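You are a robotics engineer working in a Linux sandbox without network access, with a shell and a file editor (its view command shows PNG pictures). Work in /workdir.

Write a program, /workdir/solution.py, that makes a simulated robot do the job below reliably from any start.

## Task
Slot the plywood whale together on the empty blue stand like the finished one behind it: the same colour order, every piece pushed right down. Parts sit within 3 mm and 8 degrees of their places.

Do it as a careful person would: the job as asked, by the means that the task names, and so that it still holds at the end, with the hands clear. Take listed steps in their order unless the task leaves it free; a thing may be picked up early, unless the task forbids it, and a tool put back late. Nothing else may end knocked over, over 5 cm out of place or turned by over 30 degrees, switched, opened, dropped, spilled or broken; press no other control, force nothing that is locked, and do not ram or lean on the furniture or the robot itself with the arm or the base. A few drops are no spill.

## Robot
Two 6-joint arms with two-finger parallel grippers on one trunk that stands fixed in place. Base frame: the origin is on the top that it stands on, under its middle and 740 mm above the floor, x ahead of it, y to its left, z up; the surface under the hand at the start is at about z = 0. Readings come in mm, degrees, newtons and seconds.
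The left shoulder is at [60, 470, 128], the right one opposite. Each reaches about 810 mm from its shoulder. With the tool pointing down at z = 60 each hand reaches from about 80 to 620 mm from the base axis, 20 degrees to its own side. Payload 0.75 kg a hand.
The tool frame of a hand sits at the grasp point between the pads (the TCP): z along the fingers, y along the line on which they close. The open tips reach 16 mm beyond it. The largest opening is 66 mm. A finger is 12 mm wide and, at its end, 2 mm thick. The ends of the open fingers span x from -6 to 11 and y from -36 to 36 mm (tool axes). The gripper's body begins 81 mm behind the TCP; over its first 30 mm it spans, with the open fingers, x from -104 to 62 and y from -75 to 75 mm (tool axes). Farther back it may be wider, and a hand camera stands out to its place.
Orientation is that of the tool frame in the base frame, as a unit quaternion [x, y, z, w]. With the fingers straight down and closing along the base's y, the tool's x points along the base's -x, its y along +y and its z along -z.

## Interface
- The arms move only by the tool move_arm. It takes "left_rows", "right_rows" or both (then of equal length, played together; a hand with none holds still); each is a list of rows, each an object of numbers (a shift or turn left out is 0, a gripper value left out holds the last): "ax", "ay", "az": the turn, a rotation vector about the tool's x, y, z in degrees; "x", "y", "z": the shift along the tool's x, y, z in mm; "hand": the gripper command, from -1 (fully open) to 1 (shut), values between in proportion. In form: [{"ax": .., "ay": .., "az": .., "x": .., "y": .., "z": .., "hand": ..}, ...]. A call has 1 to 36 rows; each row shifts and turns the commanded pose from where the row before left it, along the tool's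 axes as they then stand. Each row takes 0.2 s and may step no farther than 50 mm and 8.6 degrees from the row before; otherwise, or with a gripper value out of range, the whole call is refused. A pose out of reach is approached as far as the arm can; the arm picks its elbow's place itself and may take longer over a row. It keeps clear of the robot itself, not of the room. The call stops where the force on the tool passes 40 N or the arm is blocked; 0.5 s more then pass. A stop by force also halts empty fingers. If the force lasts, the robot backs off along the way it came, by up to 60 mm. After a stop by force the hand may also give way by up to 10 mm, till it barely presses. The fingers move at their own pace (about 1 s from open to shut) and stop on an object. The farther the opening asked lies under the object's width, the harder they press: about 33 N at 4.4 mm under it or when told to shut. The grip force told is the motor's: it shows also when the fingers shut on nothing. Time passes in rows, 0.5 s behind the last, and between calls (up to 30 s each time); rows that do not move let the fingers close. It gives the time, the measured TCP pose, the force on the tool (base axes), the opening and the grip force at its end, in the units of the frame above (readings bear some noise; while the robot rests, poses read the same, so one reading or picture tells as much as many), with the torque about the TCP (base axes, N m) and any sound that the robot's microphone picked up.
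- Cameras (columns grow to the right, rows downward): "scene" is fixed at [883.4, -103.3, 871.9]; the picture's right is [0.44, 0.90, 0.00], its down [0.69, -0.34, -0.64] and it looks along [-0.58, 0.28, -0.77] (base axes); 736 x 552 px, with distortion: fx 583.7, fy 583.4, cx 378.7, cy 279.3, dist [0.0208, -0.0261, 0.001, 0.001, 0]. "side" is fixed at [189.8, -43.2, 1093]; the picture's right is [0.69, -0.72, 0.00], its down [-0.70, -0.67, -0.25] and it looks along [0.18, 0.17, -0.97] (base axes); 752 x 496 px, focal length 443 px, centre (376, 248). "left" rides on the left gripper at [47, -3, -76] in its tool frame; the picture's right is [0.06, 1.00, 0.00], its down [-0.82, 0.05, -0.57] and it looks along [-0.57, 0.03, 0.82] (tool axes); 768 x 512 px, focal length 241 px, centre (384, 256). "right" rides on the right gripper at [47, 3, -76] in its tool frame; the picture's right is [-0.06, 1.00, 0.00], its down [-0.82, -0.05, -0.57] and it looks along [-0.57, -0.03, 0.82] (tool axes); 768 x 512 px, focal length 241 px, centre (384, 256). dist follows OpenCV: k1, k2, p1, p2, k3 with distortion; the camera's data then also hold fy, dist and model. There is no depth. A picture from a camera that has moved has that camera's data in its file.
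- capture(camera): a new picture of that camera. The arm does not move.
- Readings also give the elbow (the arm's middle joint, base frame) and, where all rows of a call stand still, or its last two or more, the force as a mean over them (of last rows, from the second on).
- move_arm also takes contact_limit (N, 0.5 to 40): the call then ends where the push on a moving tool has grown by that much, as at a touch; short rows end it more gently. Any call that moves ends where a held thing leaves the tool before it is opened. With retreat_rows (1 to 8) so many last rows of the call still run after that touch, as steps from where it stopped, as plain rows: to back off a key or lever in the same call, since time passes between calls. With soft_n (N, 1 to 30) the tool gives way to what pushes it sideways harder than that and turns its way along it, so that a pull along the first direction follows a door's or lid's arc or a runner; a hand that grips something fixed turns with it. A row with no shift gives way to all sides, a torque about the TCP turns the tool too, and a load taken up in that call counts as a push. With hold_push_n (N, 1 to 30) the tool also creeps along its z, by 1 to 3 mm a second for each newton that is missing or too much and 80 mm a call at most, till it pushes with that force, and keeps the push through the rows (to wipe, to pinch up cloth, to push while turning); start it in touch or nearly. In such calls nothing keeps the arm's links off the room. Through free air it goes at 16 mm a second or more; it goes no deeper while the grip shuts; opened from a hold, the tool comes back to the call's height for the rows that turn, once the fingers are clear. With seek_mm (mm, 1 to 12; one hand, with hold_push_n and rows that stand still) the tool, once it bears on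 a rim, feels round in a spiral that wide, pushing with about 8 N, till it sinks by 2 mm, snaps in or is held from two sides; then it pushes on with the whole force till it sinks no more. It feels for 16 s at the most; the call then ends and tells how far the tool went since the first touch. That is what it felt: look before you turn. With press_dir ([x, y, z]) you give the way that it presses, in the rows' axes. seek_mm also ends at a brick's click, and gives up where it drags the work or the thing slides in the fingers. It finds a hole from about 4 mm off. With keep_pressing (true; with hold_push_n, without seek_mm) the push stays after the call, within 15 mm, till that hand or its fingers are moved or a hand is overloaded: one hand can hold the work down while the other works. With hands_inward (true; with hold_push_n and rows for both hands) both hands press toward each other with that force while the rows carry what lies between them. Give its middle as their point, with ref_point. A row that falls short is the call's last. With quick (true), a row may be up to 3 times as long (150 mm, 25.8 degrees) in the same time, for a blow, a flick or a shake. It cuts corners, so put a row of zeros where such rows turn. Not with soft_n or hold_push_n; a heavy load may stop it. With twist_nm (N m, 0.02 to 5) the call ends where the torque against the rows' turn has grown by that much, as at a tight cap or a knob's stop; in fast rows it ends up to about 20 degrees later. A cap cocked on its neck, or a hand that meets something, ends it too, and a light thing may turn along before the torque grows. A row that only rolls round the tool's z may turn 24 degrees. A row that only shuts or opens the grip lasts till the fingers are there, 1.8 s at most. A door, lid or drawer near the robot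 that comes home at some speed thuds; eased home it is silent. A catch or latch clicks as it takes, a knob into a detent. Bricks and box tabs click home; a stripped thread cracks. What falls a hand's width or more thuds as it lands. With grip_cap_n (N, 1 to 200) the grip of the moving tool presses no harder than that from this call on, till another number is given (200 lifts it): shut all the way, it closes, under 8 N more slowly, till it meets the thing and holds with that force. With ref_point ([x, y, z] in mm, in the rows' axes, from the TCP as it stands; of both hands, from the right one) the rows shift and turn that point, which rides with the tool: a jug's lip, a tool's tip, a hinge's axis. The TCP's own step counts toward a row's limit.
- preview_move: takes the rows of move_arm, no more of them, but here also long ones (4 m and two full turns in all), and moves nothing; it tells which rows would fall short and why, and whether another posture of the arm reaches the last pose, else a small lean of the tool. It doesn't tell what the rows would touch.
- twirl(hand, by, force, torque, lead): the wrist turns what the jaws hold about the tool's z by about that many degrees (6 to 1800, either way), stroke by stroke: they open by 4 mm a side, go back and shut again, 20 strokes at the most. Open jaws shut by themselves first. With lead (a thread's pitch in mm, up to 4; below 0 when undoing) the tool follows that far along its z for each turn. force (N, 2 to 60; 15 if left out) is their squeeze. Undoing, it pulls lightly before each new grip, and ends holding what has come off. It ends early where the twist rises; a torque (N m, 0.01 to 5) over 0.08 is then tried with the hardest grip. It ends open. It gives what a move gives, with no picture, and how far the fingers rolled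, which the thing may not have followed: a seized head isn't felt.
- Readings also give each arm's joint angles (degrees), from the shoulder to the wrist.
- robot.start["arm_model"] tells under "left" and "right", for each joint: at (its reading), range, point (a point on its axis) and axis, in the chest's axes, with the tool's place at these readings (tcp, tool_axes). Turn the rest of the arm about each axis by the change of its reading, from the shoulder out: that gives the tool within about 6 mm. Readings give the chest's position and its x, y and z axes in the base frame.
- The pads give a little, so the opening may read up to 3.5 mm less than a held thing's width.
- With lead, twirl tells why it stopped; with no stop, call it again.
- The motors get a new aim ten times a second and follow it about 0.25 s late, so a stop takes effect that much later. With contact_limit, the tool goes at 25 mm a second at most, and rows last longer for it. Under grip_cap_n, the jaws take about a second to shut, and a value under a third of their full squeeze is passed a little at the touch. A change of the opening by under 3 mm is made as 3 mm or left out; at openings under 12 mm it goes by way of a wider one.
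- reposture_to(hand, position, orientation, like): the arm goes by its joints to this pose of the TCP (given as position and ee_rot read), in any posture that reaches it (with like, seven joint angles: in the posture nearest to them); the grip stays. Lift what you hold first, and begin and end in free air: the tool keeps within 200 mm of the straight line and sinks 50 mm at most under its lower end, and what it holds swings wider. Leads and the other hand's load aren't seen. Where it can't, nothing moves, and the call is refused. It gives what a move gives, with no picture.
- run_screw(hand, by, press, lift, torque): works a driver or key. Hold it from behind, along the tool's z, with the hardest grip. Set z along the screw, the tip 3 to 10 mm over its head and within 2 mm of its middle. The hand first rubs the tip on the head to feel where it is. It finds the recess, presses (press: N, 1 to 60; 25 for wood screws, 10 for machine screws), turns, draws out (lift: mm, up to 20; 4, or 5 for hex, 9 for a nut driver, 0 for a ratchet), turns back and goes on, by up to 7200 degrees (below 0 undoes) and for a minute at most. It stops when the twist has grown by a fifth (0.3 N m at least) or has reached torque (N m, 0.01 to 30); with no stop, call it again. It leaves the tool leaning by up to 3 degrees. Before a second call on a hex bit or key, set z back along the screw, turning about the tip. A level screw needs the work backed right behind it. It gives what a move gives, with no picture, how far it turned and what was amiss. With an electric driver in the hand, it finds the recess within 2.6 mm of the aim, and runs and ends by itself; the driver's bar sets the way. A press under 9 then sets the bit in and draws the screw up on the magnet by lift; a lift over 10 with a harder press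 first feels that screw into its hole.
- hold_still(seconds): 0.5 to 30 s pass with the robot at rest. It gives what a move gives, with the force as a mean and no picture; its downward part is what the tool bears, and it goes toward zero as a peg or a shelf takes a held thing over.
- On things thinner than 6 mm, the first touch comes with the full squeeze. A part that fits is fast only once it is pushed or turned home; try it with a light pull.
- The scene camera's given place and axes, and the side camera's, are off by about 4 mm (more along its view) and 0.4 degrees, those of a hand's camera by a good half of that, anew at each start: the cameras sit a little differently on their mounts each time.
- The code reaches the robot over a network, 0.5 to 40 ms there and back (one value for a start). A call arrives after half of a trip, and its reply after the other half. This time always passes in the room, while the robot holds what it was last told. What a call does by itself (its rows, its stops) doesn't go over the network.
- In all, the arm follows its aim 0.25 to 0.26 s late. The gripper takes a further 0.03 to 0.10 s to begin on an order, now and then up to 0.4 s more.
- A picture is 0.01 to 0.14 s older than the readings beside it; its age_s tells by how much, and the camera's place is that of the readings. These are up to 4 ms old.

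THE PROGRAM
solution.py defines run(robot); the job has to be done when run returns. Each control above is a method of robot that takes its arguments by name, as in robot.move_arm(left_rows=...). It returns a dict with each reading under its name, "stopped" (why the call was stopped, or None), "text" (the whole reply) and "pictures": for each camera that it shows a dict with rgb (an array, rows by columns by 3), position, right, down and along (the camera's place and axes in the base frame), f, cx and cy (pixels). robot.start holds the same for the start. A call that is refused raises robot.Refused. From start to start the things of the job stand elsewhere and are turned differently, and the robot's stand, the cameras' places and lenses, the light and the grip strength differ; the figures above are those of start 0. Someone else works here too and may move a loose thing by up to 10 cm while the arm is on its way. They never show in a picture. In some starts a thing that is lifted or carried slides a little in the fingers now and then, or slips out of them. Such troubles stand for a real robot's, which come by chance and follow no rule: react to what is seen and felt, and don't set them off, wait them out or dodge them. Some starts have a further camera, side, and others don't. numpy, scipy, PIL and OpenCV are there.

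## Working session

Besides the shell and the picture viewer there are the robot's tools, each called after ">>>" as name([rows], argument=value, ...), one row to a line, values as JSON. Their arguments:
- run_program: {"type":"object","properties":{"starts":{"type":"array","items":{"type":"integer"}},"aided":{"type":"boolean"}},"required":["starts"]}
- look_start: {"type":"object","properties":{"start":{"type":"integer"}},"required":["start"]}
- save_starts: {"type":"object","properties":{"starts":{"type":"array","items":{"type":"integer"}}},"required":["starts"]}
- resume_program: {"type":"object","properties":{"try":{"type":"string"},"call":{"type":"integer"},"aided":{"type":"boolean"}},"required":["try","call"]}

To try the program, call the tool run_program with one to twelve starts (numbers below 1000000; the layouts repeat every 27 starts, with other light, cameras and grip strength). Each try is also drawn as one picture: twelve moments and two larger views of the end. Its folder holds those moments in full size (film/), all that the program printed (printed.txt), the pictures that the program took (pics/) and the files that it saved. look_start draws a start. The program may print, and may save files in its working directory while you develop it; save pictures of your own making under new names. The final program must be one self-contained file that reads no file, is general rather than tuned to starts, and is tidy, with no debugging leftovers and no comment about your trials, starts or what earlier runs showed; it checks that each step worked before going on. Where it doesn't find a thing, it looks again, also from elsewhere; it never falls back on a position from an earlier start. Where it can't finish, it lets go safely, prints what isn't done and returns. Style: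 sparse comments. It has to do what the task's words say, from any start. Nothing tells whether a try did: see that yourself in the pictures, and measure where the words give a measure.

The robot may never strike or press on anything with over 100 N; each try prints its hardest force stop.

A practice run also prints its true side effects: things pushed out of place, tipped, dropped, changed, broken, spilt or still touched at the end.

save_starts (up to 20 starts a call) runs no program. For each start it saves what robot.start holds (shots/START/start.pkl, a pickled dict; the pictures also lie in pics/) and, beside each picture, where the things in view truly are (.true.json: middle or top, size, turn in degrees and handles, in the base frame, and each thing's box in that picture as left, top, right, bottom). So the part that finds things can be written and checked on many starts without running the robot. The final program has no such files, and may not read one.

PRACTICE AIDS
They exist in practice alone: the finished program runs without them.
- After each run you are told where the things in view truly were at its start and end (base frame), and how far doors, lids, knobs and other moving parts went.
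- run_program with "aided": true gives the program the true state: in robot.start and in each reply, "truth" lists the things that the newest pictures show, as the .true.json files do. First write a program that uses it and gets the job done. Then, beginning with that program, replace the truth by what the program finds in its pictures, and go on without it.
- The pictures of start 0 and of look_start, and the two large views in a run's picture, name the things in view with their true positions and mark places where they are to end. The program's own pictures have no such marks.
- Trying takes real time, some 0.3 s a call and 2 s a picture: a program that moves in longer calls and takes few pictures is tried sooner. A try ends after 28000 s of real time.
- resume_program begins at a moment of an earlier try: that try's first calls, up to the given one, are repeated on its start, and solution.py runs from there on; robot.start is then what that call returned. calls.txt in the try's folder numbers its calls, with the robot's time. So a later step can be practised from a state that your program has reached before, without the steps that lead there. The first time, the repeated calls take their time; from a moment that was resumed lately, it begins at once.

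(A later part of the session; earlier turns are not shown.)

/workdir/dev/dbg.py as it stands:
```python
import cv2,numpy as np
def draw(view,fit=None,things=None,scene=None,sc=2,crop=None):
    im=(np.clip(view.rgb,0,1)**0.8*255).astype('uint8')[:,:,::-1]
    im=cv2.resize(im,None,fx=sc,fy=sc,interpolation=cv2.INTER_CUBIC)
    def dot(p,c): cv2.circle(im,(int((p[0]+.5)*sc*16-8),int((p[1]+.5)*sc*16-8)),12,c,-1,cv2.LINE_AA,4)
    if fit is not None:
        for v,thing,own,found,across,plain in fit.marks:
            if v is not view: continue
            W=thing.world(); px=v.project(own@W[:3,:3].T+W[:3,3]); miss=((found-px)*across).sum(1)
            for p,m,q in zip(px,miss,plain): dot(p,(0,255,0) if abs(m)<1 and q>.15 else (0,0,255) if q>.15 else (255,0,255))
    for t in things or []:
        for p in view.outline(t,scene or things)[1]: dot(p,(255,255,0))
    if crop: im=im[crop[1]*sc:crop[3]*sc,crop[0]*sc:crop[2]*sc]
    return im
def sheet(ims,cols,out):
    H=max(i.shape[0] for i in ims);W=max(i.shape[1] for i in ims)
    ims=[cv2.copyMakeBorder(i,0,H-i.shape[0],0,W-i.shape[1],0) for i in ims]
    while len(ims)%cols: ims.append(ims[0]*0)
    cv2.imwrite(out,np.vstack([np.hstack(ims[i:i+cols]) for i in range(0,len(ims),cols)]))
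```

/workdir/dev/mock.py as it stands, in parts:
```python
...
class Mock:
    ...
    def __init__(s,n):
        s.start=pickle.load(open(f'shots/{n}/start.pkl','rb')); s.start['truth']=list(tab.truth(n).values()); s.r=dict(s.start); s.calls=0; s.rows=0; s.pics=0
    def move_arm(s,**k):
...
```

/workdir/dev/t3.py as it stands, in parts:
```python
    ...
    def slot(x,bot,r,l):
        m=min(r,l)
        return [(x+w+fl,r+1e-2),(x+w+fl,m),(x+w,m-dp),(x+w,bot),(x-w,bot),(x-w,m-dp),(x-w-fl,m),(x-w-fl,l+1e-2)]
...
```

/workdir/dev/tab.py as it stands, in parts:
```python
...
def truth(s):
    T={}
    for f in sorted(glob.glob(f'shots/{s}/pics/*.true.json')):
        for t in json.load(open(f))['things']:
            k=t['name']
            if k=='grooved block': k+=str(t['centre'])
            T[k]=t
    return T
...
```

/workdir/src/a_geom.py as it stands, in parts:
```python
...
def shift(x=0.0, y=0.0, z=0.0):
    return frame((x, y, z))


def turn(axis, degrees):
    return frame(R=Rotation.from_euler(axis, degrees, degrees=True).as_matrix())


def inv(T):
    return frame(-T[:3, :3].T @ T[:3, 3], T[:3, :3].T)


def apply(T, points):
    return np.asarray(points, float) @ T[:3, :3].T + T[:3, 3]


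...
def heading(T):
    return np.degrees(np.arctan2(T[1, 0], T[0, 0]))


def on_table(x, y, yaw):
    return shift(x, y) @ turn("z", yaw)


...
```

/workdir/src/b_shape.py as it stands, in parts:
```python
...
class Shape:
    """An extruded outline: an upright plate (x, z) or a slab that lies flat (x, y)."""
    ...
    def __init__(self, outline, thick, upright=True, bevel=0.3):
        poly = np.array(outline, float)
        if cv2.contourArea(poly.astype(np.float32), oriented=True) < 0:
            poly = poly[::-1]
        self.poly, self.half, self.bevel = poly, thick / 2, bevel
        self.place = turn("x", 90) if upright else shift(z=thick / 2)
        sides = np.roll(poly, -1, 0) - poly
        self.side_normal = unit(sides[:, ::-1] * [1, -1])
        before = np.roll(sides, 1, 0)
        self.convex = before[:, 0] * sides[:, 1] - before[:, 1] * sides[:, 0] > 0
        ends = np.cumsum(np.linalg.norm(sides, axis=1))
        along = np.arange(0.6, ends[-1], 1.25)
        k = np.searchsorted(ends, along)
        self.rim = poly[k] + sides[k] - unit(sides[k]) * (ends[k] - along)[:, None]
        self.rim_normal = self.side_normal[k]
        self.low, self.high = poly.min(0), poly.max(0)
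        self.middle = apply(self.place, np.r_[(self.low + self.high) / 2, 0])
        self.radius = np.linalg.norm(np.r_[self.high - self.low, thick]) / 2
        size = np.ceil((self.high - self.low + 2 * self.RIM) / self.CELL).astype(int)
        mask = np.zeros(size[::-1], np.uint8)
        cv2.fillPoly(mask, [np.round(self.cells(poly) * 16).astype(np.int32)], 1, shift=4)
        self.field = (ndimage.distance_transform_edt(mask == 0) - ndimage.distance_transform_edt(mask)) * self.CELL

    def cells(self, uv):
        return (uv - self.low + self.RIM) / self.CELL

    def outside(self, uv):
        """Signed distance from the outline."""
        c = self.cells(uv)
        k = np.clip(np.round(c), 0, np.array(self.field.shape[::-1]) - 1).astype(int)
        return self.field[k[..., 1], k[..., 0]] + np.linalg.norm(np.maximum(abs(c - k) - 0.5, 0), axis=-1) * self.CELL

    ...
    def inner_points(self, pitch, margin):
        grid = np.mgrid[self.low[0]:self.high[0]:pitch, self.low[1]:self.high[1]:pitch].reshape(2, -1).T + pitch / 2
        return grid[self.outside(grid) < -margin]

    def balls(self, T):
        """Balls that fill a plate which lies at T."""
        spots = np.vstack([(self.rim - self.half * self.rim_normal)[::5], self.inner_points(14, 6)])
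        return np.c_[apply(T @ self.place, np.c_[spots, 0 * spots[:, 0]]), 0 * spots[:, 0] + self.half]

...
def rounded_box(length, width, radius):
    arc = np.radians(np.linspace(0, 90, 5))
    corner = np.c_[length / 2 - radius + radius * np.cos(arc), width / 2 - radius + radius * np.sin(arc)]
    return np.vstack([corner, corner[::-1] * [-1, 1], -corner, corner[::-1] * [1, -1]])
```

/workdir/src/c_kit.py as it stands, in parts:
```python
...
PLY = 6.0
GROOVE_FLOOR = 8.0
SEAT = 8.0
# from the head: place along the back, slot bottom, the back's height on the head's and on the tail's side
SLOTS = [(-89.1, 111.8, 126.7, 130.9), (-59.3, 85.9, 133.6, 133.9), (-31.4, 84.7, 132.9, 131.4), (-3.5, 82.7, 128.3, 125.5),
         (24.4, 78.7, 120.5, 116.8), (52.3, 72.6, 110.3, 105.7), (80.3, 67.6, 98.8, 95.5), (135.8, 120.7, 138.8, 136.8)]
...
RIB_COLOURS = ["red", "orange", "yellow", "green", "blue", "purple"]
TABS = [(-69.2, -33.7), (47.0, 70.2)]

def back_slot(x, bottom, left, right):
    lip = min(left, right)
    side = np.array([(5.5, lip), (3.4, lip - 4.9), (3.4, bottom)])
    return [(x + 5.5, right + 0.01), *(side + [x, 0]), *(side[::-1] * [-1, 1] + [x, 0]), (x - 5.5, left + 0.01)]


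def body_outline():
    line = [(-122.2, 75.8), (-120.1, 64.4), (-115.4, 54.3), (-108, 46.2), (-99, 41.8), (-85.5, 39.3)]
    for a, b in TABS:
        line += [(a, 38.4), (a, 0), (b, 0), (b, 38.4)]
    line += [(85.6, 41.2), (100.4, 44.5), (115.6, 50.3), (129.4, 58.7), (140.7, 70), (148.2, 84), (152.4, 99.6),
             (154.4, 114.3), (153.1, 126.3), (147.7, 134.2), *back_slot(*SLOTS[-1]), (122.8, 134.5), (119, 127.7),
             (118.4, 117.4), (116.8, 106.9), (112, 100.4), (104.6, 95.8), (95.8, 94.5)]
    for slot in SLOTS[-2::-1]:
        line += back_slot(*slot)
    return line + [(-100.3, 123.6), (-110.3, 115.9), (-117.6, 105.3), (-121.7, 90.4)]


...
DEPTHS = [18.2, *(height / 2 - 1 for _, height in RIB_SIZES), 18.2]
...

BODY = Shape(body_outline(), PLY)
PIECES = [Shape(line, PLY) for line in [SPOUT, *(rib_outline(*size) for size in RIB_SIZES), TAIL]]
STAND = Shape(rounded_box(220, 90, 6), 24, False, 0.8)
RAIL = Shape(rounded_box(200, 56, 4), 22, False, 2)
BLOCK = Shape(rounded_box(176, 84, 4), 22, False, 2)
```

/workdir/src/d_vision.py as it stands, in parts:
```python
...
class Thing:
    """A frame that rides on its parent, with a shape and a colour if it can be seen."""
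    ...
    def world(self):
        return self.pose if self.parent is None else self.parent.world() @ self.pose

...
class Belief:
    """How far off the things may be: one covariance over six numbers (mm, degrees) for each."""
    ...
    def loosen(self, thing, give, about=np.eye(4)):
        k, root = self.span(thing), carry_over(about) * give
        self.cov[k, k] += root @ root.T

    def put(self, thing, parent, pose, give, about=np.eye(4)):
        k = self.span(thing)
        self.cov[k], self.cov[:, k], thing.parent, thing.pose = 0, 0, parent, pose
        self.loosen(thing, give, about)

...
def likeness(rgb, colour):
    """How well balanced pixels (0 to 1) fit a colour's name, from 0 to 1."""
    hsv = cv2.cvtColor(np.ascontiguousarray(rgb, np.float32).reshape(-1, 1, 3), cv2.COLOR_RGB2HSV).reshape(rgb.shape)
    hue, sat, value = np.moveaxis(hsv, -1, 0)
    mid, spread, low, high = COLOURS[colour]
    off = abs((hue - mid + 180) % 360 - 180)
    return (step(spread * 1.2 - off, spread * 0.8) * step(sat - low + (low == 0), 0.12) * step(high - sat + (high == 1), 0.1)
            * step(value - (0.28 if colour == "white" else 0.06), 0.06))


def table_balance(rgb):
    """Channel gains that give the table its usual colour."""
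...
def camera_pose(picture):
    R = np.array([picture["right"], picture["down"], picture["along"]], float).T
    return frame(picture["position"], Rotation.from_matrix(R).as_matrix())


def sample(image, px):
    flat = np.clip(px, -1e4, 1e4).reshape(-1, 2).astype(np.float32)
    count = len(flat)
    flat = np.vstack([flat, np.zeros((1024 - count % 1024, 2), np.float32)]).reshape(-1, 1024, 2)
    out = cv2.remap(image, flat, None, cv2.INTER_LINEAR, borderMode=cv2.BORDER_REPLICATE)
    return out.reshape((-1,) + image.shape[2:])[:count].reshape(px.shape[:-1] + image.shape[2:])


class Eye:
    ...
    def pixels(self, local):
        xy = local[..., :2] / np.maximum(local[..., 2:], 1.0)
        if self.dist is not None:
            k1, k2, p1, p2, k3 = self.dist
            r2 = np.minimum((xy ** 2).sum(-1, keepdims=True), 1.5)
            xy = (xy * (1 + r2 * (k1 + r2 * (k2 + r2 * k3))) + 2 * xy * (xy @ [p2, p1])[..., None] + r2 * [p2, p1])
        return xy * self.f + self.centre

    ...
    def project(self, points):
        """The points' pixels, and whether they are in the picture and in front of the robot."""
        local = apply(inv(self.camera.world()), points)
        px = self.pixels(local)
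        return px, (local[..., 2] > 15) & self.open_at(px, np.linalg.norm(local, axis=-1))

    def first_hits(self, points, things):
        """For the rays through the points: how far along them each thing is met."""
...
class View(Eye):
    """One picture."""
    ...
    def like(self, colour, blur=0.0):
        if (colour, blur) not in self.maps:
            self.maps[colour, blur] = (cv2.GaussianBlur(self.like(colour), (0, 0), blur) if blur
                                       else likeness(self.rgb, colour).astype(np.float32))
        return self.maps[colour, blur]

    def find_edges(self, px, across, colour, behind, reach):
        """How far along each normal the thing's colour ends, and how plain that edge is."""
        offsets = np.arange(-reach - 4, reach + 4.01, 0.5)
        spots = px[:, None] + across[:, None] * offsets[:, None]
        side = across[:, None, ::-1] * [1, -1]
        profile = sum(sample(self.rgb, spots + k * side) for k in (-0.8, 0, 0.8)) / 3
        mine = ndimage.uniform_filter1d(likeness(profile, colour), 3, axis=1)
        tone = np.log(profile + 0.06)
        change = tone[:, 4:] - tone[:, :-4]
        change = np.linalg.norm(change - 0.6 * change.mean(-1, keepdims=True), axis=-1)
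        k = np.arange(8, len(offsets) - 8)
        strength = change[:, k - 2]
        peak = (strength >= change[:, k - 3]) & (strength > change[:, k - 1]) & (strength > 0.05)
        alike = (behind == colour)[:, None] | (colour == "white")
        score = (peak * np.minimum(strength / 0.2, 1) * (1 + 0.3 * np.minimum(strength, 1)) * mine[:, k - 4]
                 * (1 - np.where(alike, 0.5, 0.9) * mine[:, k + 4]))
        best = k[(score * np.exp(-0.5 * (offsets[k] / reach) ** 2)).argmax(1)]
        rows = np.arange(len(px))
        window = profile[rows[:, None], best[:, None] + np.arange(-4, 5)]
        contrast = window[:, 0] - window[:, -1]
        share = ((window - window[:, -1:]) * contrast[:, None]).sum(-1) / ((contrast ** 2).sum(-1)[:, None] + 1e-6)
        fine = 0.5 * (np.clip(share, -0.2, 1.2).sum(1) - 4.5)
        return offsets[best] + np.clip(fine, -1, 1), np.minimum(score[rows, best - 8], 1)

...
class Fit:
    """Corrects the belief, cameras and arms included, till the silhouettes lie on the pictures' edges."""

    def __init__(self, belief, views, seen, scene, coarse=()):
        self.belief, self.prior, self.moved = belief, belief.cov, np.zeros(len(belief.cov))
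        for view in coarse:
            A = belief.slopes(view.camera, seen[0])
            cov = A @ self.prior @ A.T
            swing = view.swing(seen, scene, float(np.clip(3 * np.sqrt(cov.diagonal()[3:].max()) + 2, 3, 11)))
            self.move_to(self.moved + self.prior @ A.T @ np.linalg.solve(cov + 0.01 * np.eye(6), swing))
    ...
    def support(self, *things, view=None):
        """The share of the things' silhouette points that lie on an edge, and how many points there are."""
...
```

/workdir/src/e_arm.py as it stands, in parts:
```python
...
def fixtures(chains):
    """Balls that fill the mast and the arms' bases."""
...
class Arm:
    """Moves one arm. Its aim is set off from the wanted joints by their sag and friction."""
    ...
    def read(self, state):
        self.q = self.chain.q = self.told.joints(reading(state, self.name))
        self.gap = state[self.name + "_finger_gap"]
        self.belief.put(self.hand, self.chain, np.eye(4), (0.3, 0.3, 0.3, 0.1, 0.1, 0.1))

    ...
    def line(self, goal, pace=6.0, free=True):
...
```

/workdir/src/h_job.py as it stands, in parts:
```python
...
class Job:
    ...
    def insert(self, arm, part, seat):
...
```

View /workdir/dev/a.png

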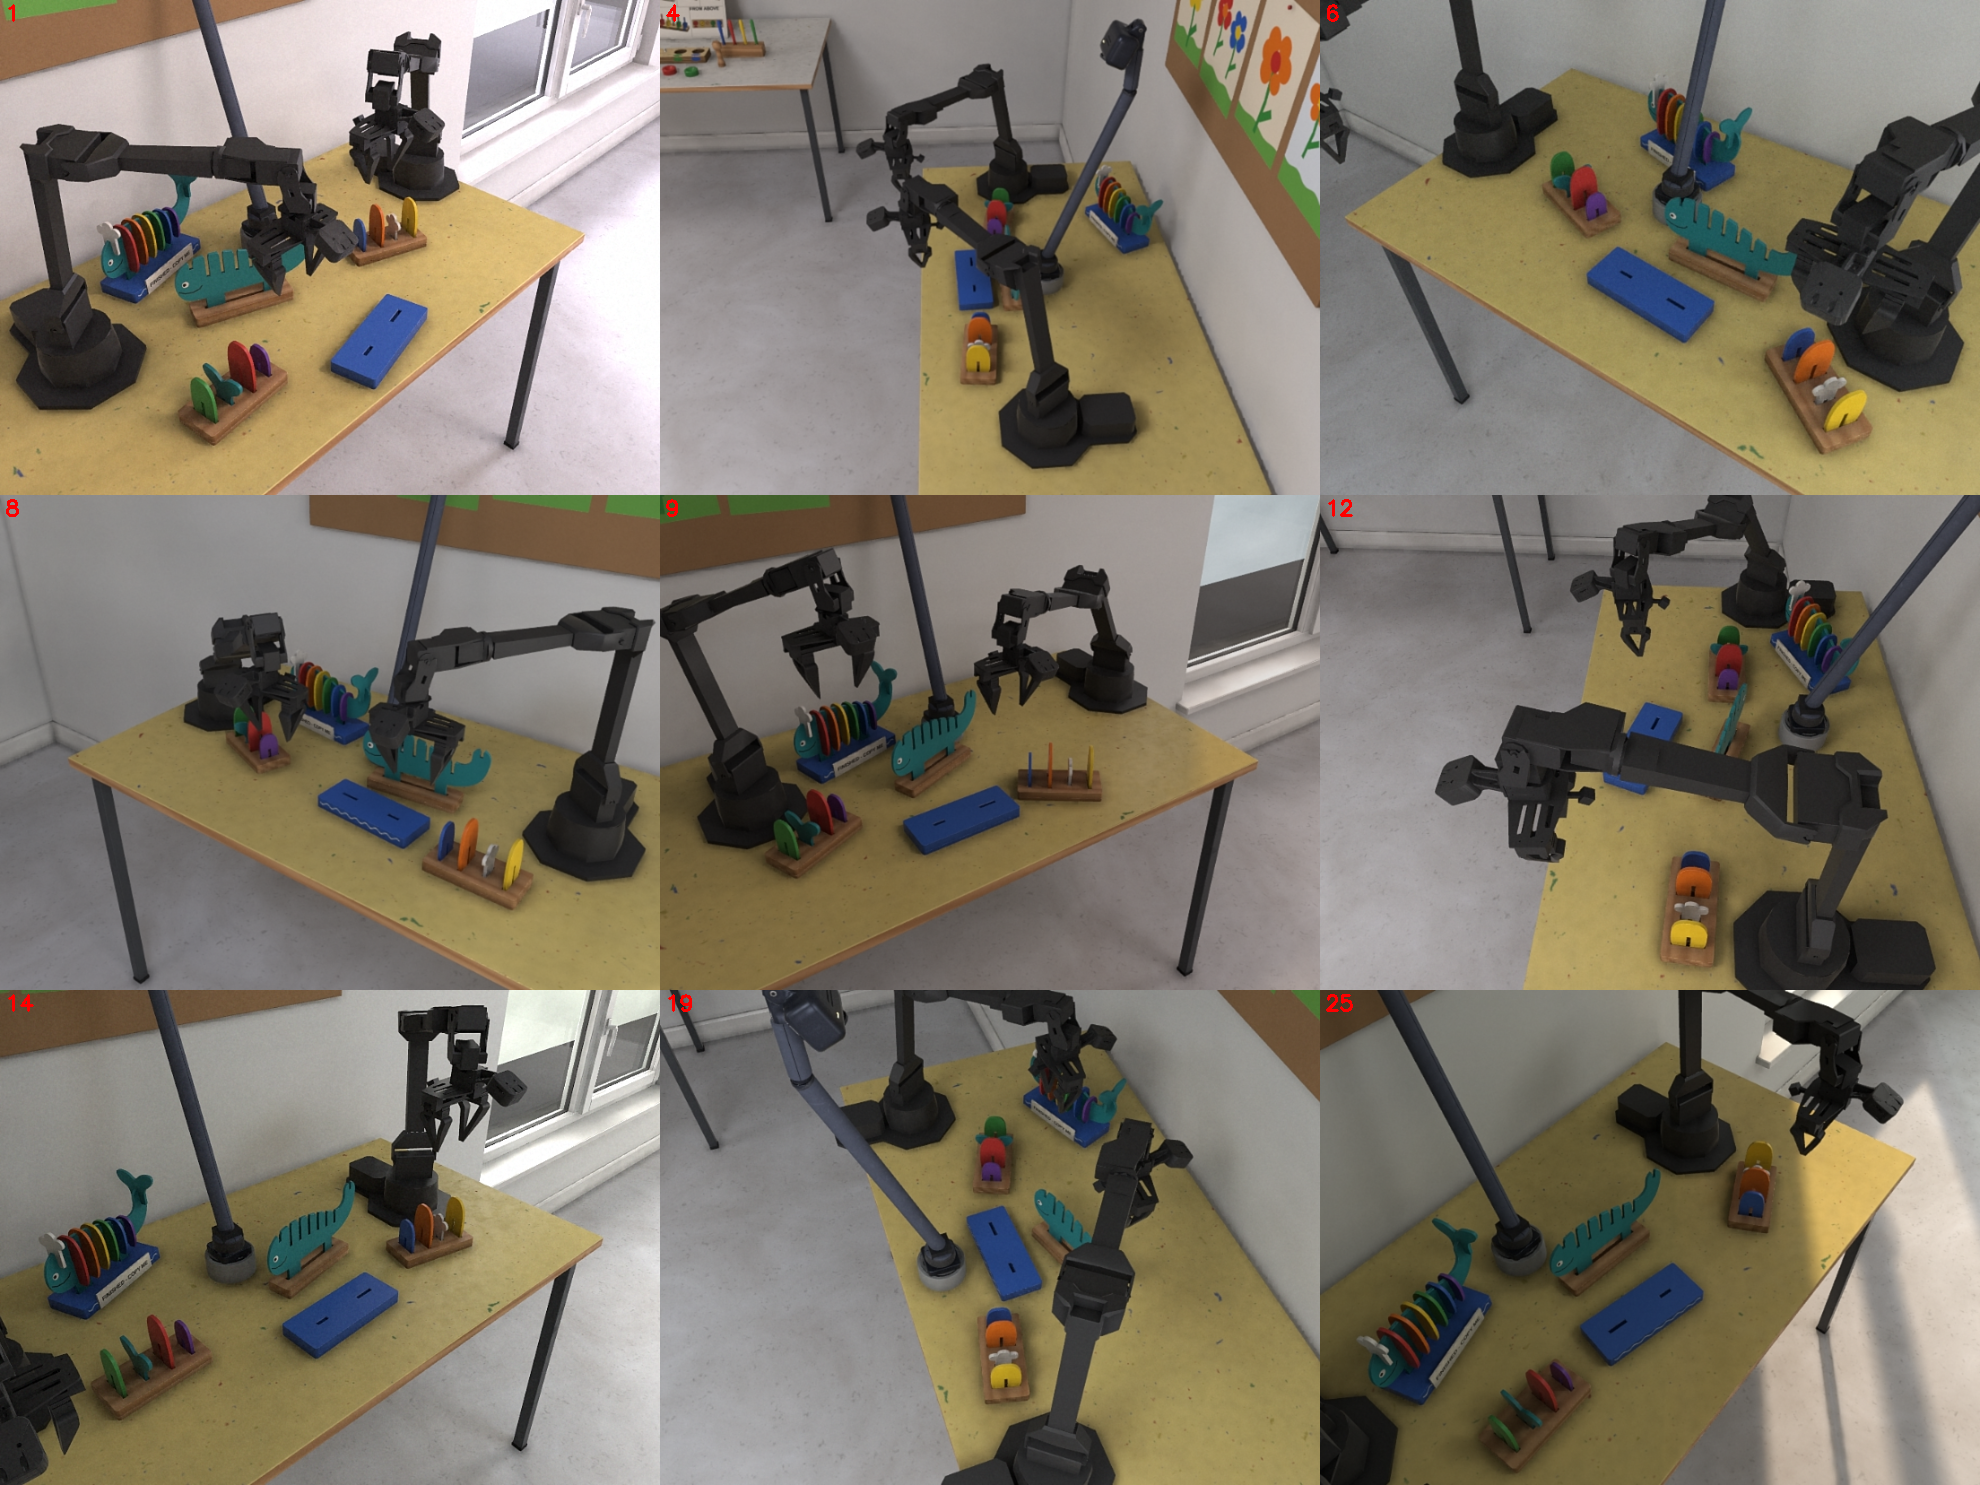

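```bash
cd /workdir; cp -r src dev/src_v2; python3 - <<'E'
s=open('src/b_shape.py').read()
s=s.replace("""        self.field = (ndimage.distance_transform_edt(mask == 0) - ndimage.distance_transform_edt(mask)) * self.CELL
""","""        self.field = (ndimage.distance_transform_edt(mask == 0) - ndimage.distance_transform_edt(mask)) * self.CELL
        pitch, margin = np.sqrt((mask.sum() * self.CELL ** 2) / 50).round(), 1.5 + 1.2 * self.half
        around = (self.rim + margin * self.rim_normal)[::int(pitch)]
        self.within = self.in_space(self.inner_points(pitch, 1.5))
        self.around = self.in_space((around[self.outside(around) > 0.8 * margin] / 2).round() * 2)

    def in_space(self, uv, w=0.0):
        return apply(self.place, np.c_[uv, np.full(len(uv), w)])
""")
s=s.replace("""        return np.c_[apply(T @ self.place, np.c_[spots, 0 * spots[:, 0]]), 0 * spots[:, 0] + self.half]""","""        return np.c_[apply(T, self.in_space(spots)), np.full(len(spots), self.half)]""")
open('src/b_shape.py','w').write(s)

s=open('src/c_kit.py').read()
s=s.replace("""GROOVE_FLOOR = 8.0
SEAT = 8.0
""","""GROOVES = [shift(x, 0, 8) @ turn("z", -90) for x in (-63, -21, 21, 63)]
IN_RAIL, ON_STAND, STAND_TOP = shift(z=8), shift(-6.6, 0, 9.7), 24.0
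""")
s=s.replace("TABS = [(-69.2, -33.7), (47.0, 70.2)]","TABS = [(-69.2, -33.7), (46.9, 70.2)]")
s=s.replace("""        line += [(a, 38.4), (a, 0), (b, 0), (b, 38.4)]""","""        line += [(a, 38.4), (a, 1.2), (a + 1, 0.2), (b - 1, 0.2), (b, 1.2), (b, 38.8)]""")
s=s.replace("(5.5, lip), (3.4, lip - 4.9), (3.4, bottom)","(5.5, lip), (3.45, lip - 4.9), (3.45, bottom)")
s=s.replace("STAND = Shape(rounded_box(220, 90, 6), 24,","STAND = Shape(rounded_box(220, 90, 6), STAND_TOP,")
s=s.replace("BODY = Shape(","ON_BODY = [shift(slot[0], 0, slot[1] - depth) @ turn(\"z\", 90) for slot, depth in zip(SLOTS, DEPTHS)]\nBODY = Shape(")
open('src/c_kit.py','w').write(s)

s=open('src/d_vision.py').read()
s=s.replace('''    """How well balanced pixels (0 to 1) fit a colour's name, from 0 to 1."""
''','''    """How well balanced pixels (0 to 1) fit a colour's name, from 0 to 1."""
    if colour == "rib":
        return np.max([likeness(rgb, each) for each in RIB_COLOURS], axis=0)
''')
s=s.replace('''    def find_edges(self''','''    def unexplained(self, colour, known):
        """The likeness to a colour, but for where known things of that colour are."""
        free, back = np.ones(self.size[::-1], np.uint8), inv(self.camera.world())
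        for thing in known:
            if thing.colour == colour or {thing.colour, colour} & {"rib"}:
                faces = [apply(back @ thing.world(), thing.shape.in_space(thing.shape.poly, w)) for w in np.linspace(-1, 1, 3) * thing.shape.half]
                for face in faces:
                    if face[:, 2].min() > 15:
                        px = self.pixels(face).round().astype(np.int32)
                        cv2.polylines(cv2.fillPoly(free, [px], 0), [px], True, 0, 3)
        return self.like(colour) * free

    def showing(self, thing, scene, colour):
        """How much like the colour each visible spot of the thing is."""
        points = apply(thing.world(), thing.shape.within)
        px, clear = self.project(points)
        clear &= self.first_hits(points, [t for t in scene if t is not thing]).min(0, initial=np.inf) > 1
        return sample(self.like(colour), px[clear])

    def find_edges(self''')
s+='''

class Hunt:
    """Tells how well things would cover their colours, where the known things don't explain these."""

    def __init__(self, views, known):
        self.views, self.known, self.maps = views, known, {}

    def evidence(self, colour, points, inside):
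        total, count = 0, 0
        for view in self.views:
            if (view, colour) not in self.maps:
                own = view.unexplained(colour, self.known)
                self.maps[view, colour] = (-own, own - view.like("table"))
            px, clear = view.project(points)
            total, count = total + sample(self.maps[view, colour][inside], px) * clear, count + clear
        return (total / np.maximum(count, 1)).astype(np.float32)

    def score(self, thing, T):
        return sum(self.evidence(thing.colour, apply(T, points), inside).mean()
                   for inside, points in enumerate((thing.shape.around, thing.shape.within)))

    def sweep(self, group, plane, reach, degrees, pitch):
        """The best score, and the move that gives it, as the group slides and turns in the plane's x and y."""
        marks = [(thing.colour, inside, 1 / len(points) / len(group), apply(inv(plane) @ thing.world(), points))
                 for thing in group for inside, points in enumerate((thing.shape.around, thing.shape.within))]
        points = np.vstack([mark[3] for mark in marks])
        kinds = [(colour, inside, weight, round(z / pitch / 2) * pitch * 2) for colour, inside, weight, spots in marks for z in spots[:, 2]]
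        radius = np.linalg.norm(points[:, :2], axis=1).max()
        pad, (nx, ny) = int(radius / pitch) + 1, (np.array(reach) // pitch).astype(int)
        grid = np.moveaxis(np.mgrid[-nx - pad:nx + pad + 1, -ny - pad:ny + pad + 1, :1], 0, -1)[:, :, 0] * pitch
        layers = {(colour, inside, z): self.evidence(colour, apply(plane, grid + [0, 0, z]), inside)
                  for colour, inside, z in {(colour, inside, z) for colour, inside, _, z in kinds}}
        best = (-np.inf, None)
        for angle in np.linspace(-degrees, degrees, 2 * int(np.radians(degrees) * radius / pitch / 2) + 3):
            cells = np.round(apply(turn("z", angle), points)[:, :2] / pitch).astype(int) + pad
            score = np.zeros((2 * nx + 1, 2 * ny + 1), np.float32)
            for (i, j), (colour, inside, weight, z) in zip(cells, kinds):
                score += np.float32(weight) * layers[colour, inside, z][i:i + 2 * nx + 1, j:j + 2 * ny + 1]
            i, j = np.unravel_index(score.argmax(), score.shape)
            if score[i, j] > best[0]:
                best = (score[i, j], plane @ on_table((i - nx) * pitch, (j - ny) * pitch, angle) @ inv(plane))
        return best
'''
open('src/d_vision.py','w').write(s)
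E
cat > dev/v1.py <<'E'
exec(''.join(open(f).read() for f in sorted(__import__('glob').glob('/workdir/src/[a-e]_*.py'))))
import sys,pickle,time; sys.path.insert(0,'dev'); import tab
np.set_printoptions(precision=2,suppress=True,linewidth=200)
class R: pass
for n in map(int,sys.argv[1:]):
    r=R(); r.start=pickle.load(open(f'shots/{n}/start.pkl','rb')); B=Belief(); arms=[Arm(h,r,B) for h in('left','right')]; TR=tab.truth(n)
    balls=np.vstack([fixtures([a.told for a in arms])]+[a.balls() for a in arms]); p=r.start['pictures']['scene']; cam=Thing('scene',pose=camera_pose(p)); B.loosen(cam,(4,4,7,.4,.4,.4))
    v=View(p,cam,balls,table_balance(p['rgb']))
    m=Thing('model',shape=STAND,colour='blue'); mb=Thing('mb',m,ON_STAND,BODY,'teal'); mp=[Thing('mp',mb,T,s,c) for T,s,c in zip(ON_BODY,PIECES,['white']+['rib']*6+['teal'])]
    rail=Thing('rail',shape=RAIL,colour='wood'); body=Thing('body',rail,IN_RAIL,BODY,'teal')
    groups=[[m,mb,*mp],[rail,body],[Thing('stand',shape=STAND,colour='blue')],[Thing('block',shape=BLOCK,colour='wood')],[Thing('block',shape=BLOCK,colour='wood')]]
    known=[]; out=[]; t=time.time()
    for g in groups:
        g[0].pose=shift(180,0); sc,M=Hunt([v],known).sweep(g,shift(180,0),(420,560),180 if len(g)>1 else 90,7); B.put(g[0],None,M@g[0].pose,(6,6,0,0,0,4)); known+=g
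        f=Fit(B,[v],g,known); T=g[0].pose
        c=[(np.linalg.norm(T[:2,3]-x['centre'][:2]-(0 if g[0] is not m else -9.5*T[:2,0])),(heading(T)-x['yaw']+90)%180-90 if len(g)==1 else (heading(T)-x['yaw']+180)%360-180) for k,x in TR.items() if g[0].name in k]
        out.append('%s %.2f s%.2f/%d '%(g[0].name[:2],sc,*f.support(*g))+('e %.0f,%.0f'%min(c) if c else '@%.0f,%.0f,%.0f'%(*T[:2,3],heading(T))))
    S=np.array([[v.showing(x,known,c).sum()/(3+len(v.showing(x,known,c))) for c in RIB_COLOURS] for x in mp[1:7]]); o=linear_sum_assignment(-S)[1]
    print(n,' | '.join(out),''.join(map(str,o)),'%.2f'%S[range(6),o].min(),'%.0fs'%(time.time()-t),flush=True)
E
(timeout 500 python3 dev/v1.py $(seq 0 13) > /tmp/a.txt 2>&1 & timeout 500 python3 dev/v1.py $(seq 14 26) > /tmp/b.txt 2>&1; wait); cat /tmp/a.txt /tmp/b.txt
```

```text
0 mo 0.22 s0.36/317 e 21,-8 | ra 0.49 s0.96/248 e 11,1 | st 0.91 s1.00/127 e 15,-0 | bl 0.78 s0.90/116 e 17,1 | bl 0.49 s0.68/145 e 16,-0 012354 0.00 1s
1 mo 0.24 s0.69/396 @-99,-224,108 | ra 0.63 s0.95/283 e 5,-1 | st 1.00 s1.00/161 e 6,-0 | bl 0.65 s0.16/92 e 22,-2 | bl 0.51 s0.43/164 e 9,-0 012345 0.47 1s
2 mo 0.16 s0.45/229 e 14,-4 | ra 0.40 s0.88/169 e 14,1 | st 0.73 s1.00/89 e 13,0 | bl 0.66 s0.61/101 e 15,-0 | bl 0.62 s0.57/115 e 15,-3 012345 0.00 1s
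3 mo 0.26 s0.70/477 e 5,-0 | ra 0.58 s0.91/211 e 12,-0 | st 1.00 s0.89/162 e 10,-1 | bl 0.58 s0.35/126 e 17,-1 | bl 0.53 s0.15/158 e 19,-4 012345 0.48 1s
4 mo 0.36 s0.14/152 @229,60,-85 | ra 0.14 s0.20/161 e 277,173 | st 0.61 s0.29/102 e 466,12 | bl 0.18 s0.93/42 e 28,0 | bl 0.13 s0.00/33 e 17,5 410235 0.00 1s
5 mo 0.17 s0.87/186 @-57,-217,97 | ra 0.45 s0.90/162 e 4,0 | st 1.00 s1.00/134 e 1,-0 | bl 0.48 s0.19/113 e 14,3 | bl 0.44 s0.22/125 e 14,-1 012345 0.00 1s
6 mo 0.29 s0.14/287 @-162,-140,-147 | ra 0.70 s0.91/366 e 8,0 | st 1.00 s1.00/186 e 8,1 | bl 0.57 s0.43/176 e 14,1 | bl 0.47 s0.26/128 e 585,16 413025 0.00 2s
7 mo 0.20 s0.20/183 @126,244,109 | ra 0.54 s0.67/169 e 12,-0 | st 0.97 s0.84/148 e 12,0 | bl 0.39 s0.12/149 e 4,3 | bl 0.05 s0.00/13 e 68,22 021345 0.00 1s
8 mo 0.28 s0.70/325 @-58,-217,81 | ra 0.55 s0.80/258 e 7,0 | st 0.92 s1.00/152 e 7,0 | bl 0.81 s0.03/154 e 20,-0 | bl 0.50 s0.20/100 e 29,8 012345 0.58 1s
9 mo 0.23 s0.71/500 e 2,-0 | ra 0.63 s0.86/237 e 5,-0 | st 1.00 s0.95/158 e 4,-1 | bl 0.70 s0.47/105 e 12,0 | bl 0.60 s0.07/150 e 17,-4 012345 0.61 1s
10 mo 0.38 s0.77/560 e 8,-0 | ra 0.73 s0.91/357 e 4,-1 | st 0.84 s1.00/110 e 7,0 | bl 0.77 s0.33/167 e 12,-2 | bl 0.50 s0.56/133 e 5,1 012345 0.65 1s
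11 mo 0.26 s0.08/344 e 645,29 | ra 0.43 s0.96/98 e 1,-0 | st 1.00 s1.00/144 e 1,-0 | bl 0.65 s0.58/178 e 5,-1 | bl 0.31 s0.38/26 e 19,4 401235 0.00 1s
12 mo 0.31 s0.12/376 @160,-161,-92 | ra 0.22 s0.35/97 e 21,0 | st 0.42 s0.23/87 e 469,40 | bl 0.54 s0.65/148 e 6,1 | bl 0.37 s0.00/0 e 27,1 501234 0.00 1s
13 mo 0.29 s0.81/519 e 20,-0 | ra 0.57 s0.83/209 e 13,-1 | st 0.98 s1.00/136 e 12,-0 | bl 0.52 s0.17/116 e 29,-8 | bl 0.35 s0.46/105 e 9,-1 012345 0.83 1s
14 mo 0.26 s0.79/569 @-117,-210,116 | ra 0.62 s0.91/251 e 14,-1 | st 1.00 s1.00/170 e 15,-1 | bl 0.66 s0.17/178 e 21,-6 | bl 0.64 s0.20/119 e 32,-10 012345 0.50 1s
15 mo 0.30 s0.79/560 @28,-239,88 | ra 0.67 s0.95/317 @151,-119,97 | st 1.00 s0.90/188 e 6,1 | bl 0.54 s0.57/182 e 4,1 | bl 0.47 s0.57/143 e 4,2 012345 0.78 1s
16 mo 0.20 s0.69/327 @-146,-125,106 | ra 0.27 s0.97/89 e 1,0 | st 0.99 s0.91/176 e 1,-1 | bl 0.76 s0.58/159 e 2,3 | bl 0.60 s0.02/125 e 18,-1 012345 0.54 1s
17 mo 0.20 s0.78/353 e 13,0 | ra 0.18 s0.92/77 e 17,-0 | st 0.07 s0.28/43 e 199,-69 | bl 0.45 s0.94/90 e 12,0 | bl 0.15 s0.31/49 e 23,-6 012345 0.00 1s
18 mo 0.27 s0.74/471 @-19,-239,125 | ra 0.71 s0.91/332 e 10,-0 | st 1.00 s1.00/143 e 9,-0 | bl 0.75 s0.78/151 e 9,-1 | bl 0.74 s0.60/108 e 15,-1 012345 0.61 1s
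19 mo 0.19 s0.17/441 e 455,159 | ra 0.32 s0.95/110 e 13,-0 | st 0.59 s0.31/96 e 482,12 | bl 0.48 s0.83/122 e 9,0 | bl 0.43 s0.43/79 e 7,2 510234 0.00 1s
20 mo 0.19 s0.13/374 e 98,-133 | ra 0.72 s0.94/386 e 5,-0 | st 1.00 s1.00/168 e 6,0 | bl 0.53 s0.54/118 e 9,-3 | bl 0.50 s0.23/171 e 12,-7 231054 0.00 2s
21 mo 0.28 s0.78/462 e 10,1 | ra 0.57 s0.41/193 e 9,-179 | st 1.00 s0.99/161 e 7,0 | bl 0.76 s0.61/144 e 8,-1 | bl 0.41 s0.24/114 e 23,1 012345 0.77 1s
22 mo 0.25 s0.71/452 e 15,1 | ra 0.61 s0.93/193 e 14,1 | st 0.98 s0.93/152 e 12,0 | bl 0.67 s0.49/148 e 8,-2 | bl 0.64 s0.25/118 e 15,-6 012345 0.55 1s
23 mo 0.27 s0.12/256 @340,-150,-103 | ra 0.62 s0.93/254 e 7,1 | st 1.00 s0.95/168 e 6,1 | bl 0.45 s0.20/181 e 6,5 | bl 0.34 s0.00/0 e 24,4 503124 0.00 1s
24 mo 0.09 s0.09/325 e 602,32 | ra 0.18 s0.85/104 e 10,-0 | st 1.00 s1.00/122 e 9,0 | bl 0.70 s0.76/105 e 12,-0 | bl 0.34 s0.29/55 e 10,-7 241035 0.00 1s
25 mo 0.21 s0.73/658 @27,-227,106 | ra 0.63 s0.86/298 @132,97,85 | st 1.00 s0.90/187 e 3,-0 | bl 0.66 s0.55/179 e 4,-0 | bl 0.46 s0.85/109 e 4,1 012345 0.53 1s
26 mo 0.24 s0.09/164 e 499,39 | ra 0.73 s0.81/242 e 34,1 | st 0.59 s0.75/103 e 29,0 | bl 0.60 s0.06/163 e 39,-5 | bl 0.27 s0.00/11 e 48,1 421035 0.00 1s
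```

```bash
cd /workdir; cat > dev/v2.py <<'E'
exec(open('dev/base.py').read())
ims=[]
for n in map(int,sys.argv[1:]):
    st=pickle.load(open(f'shots/{n}/start.pkl','rb')); p=st['pictures']['scene']; v=View(p,Thing('c',pose=camera_pose(p)),np.zeros((1,4)),table_balance(p['rgb']))
    px=v.project(np.array([t['centre'] for t in tab.truth(n).values()]))[0]; c=(px.min(0)+px.max(0))/2; x0,y0=int(np.clip(c[0]-240,0,v.size[0]-480)),int(np.clip(c[1]-160,0,v.size[1]-320))
    pal={'red':(0,0,255),'orange':(0,128,255),'yellow':(0,255,255),'green':(0,255,0),'teal':(200,200,0),'blue':(255,0,0),'purple':(255,0,200),'wood':(60,90,140),'table':(60,90,60),'white':(150,150,150)}
    im=sum(v.like(c)[...,None]*np.array(k) for c,k in pal.items()).clip(0,255).astype('uint8')
    ims+=[(v.rgb.clip(0,1)[y0:y0+320,x0:x0+480,::-1]**.8*255).astype('uint8'),im[y0:y0+320,x0:x0+480]]
sheet(ims,4,'dev/a.png')
E
timeout 100 python3 dev/v2.py 1 8 13 14 6 20 23 26
```

```text
(no output)
```

View /workdir/dev/a.png

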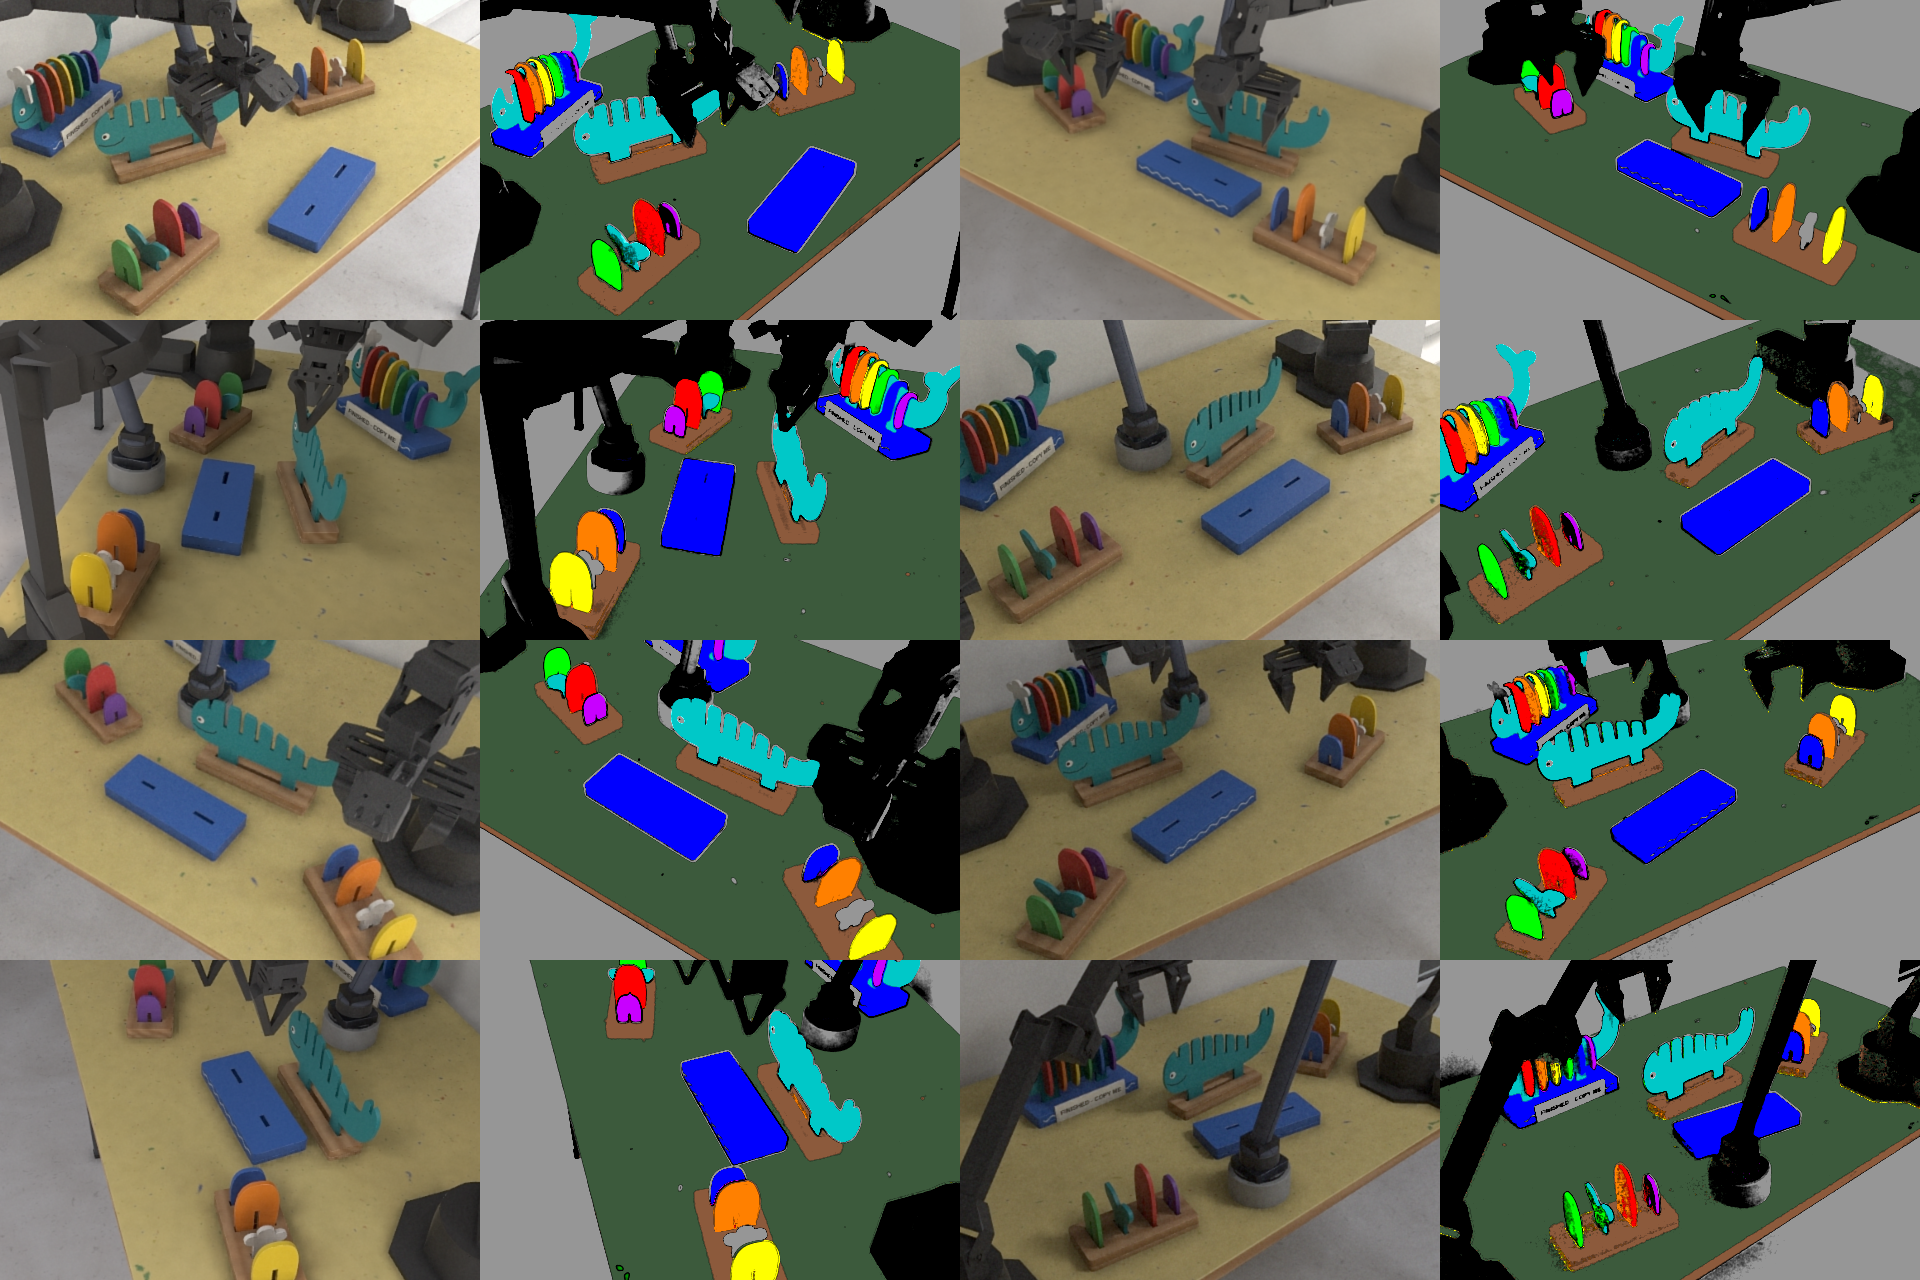

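```bash
cd /workdir; cat > dev/v3.py <<'E'
exec(open('dev/base.py').read())
ims=[]
for n in range(27):
    st=pickle.load(open(f'shots/{n}/start.pkl','rb')); tot=0;cnt=0
    X,Y=np.mgrid[750:-450:-6,800:-800:-6]; P=np.stack([X,Y,X*0],-1)
    for c in ('side','scene'):
        if c not in st['pictures']: continue
        p=st['pictures'][c]; v=View(p,Thing('c',pose=camera_pose(p)),np.zeros((1,4)),table_balance(p['rgb'])); px,ok=v.project(P); w=ok*(0.05+sample(v.like('table'),px))
        tot=tot+sample(v.rgb,px)*w[...,None]; cnt=cnt+w
    im=((tot/(cnt[...,None]+1e-6)).clip(0,1)[:,:,::-1]**.7*255).astype('uint8').copy()
    for x in (-200,0,500): cv2.line(im,(0,(750-x)//6),(999,(750-x)//6),(0,0,255),1)
    cv2.putText(im,str(n),(3,14),0,.5,(255,0,0),2); ims.append(im)
sheet(ims,7,'dev/a.png')
E
timeout 100 python3 dev/v3.py
```

```text
(no output)
```

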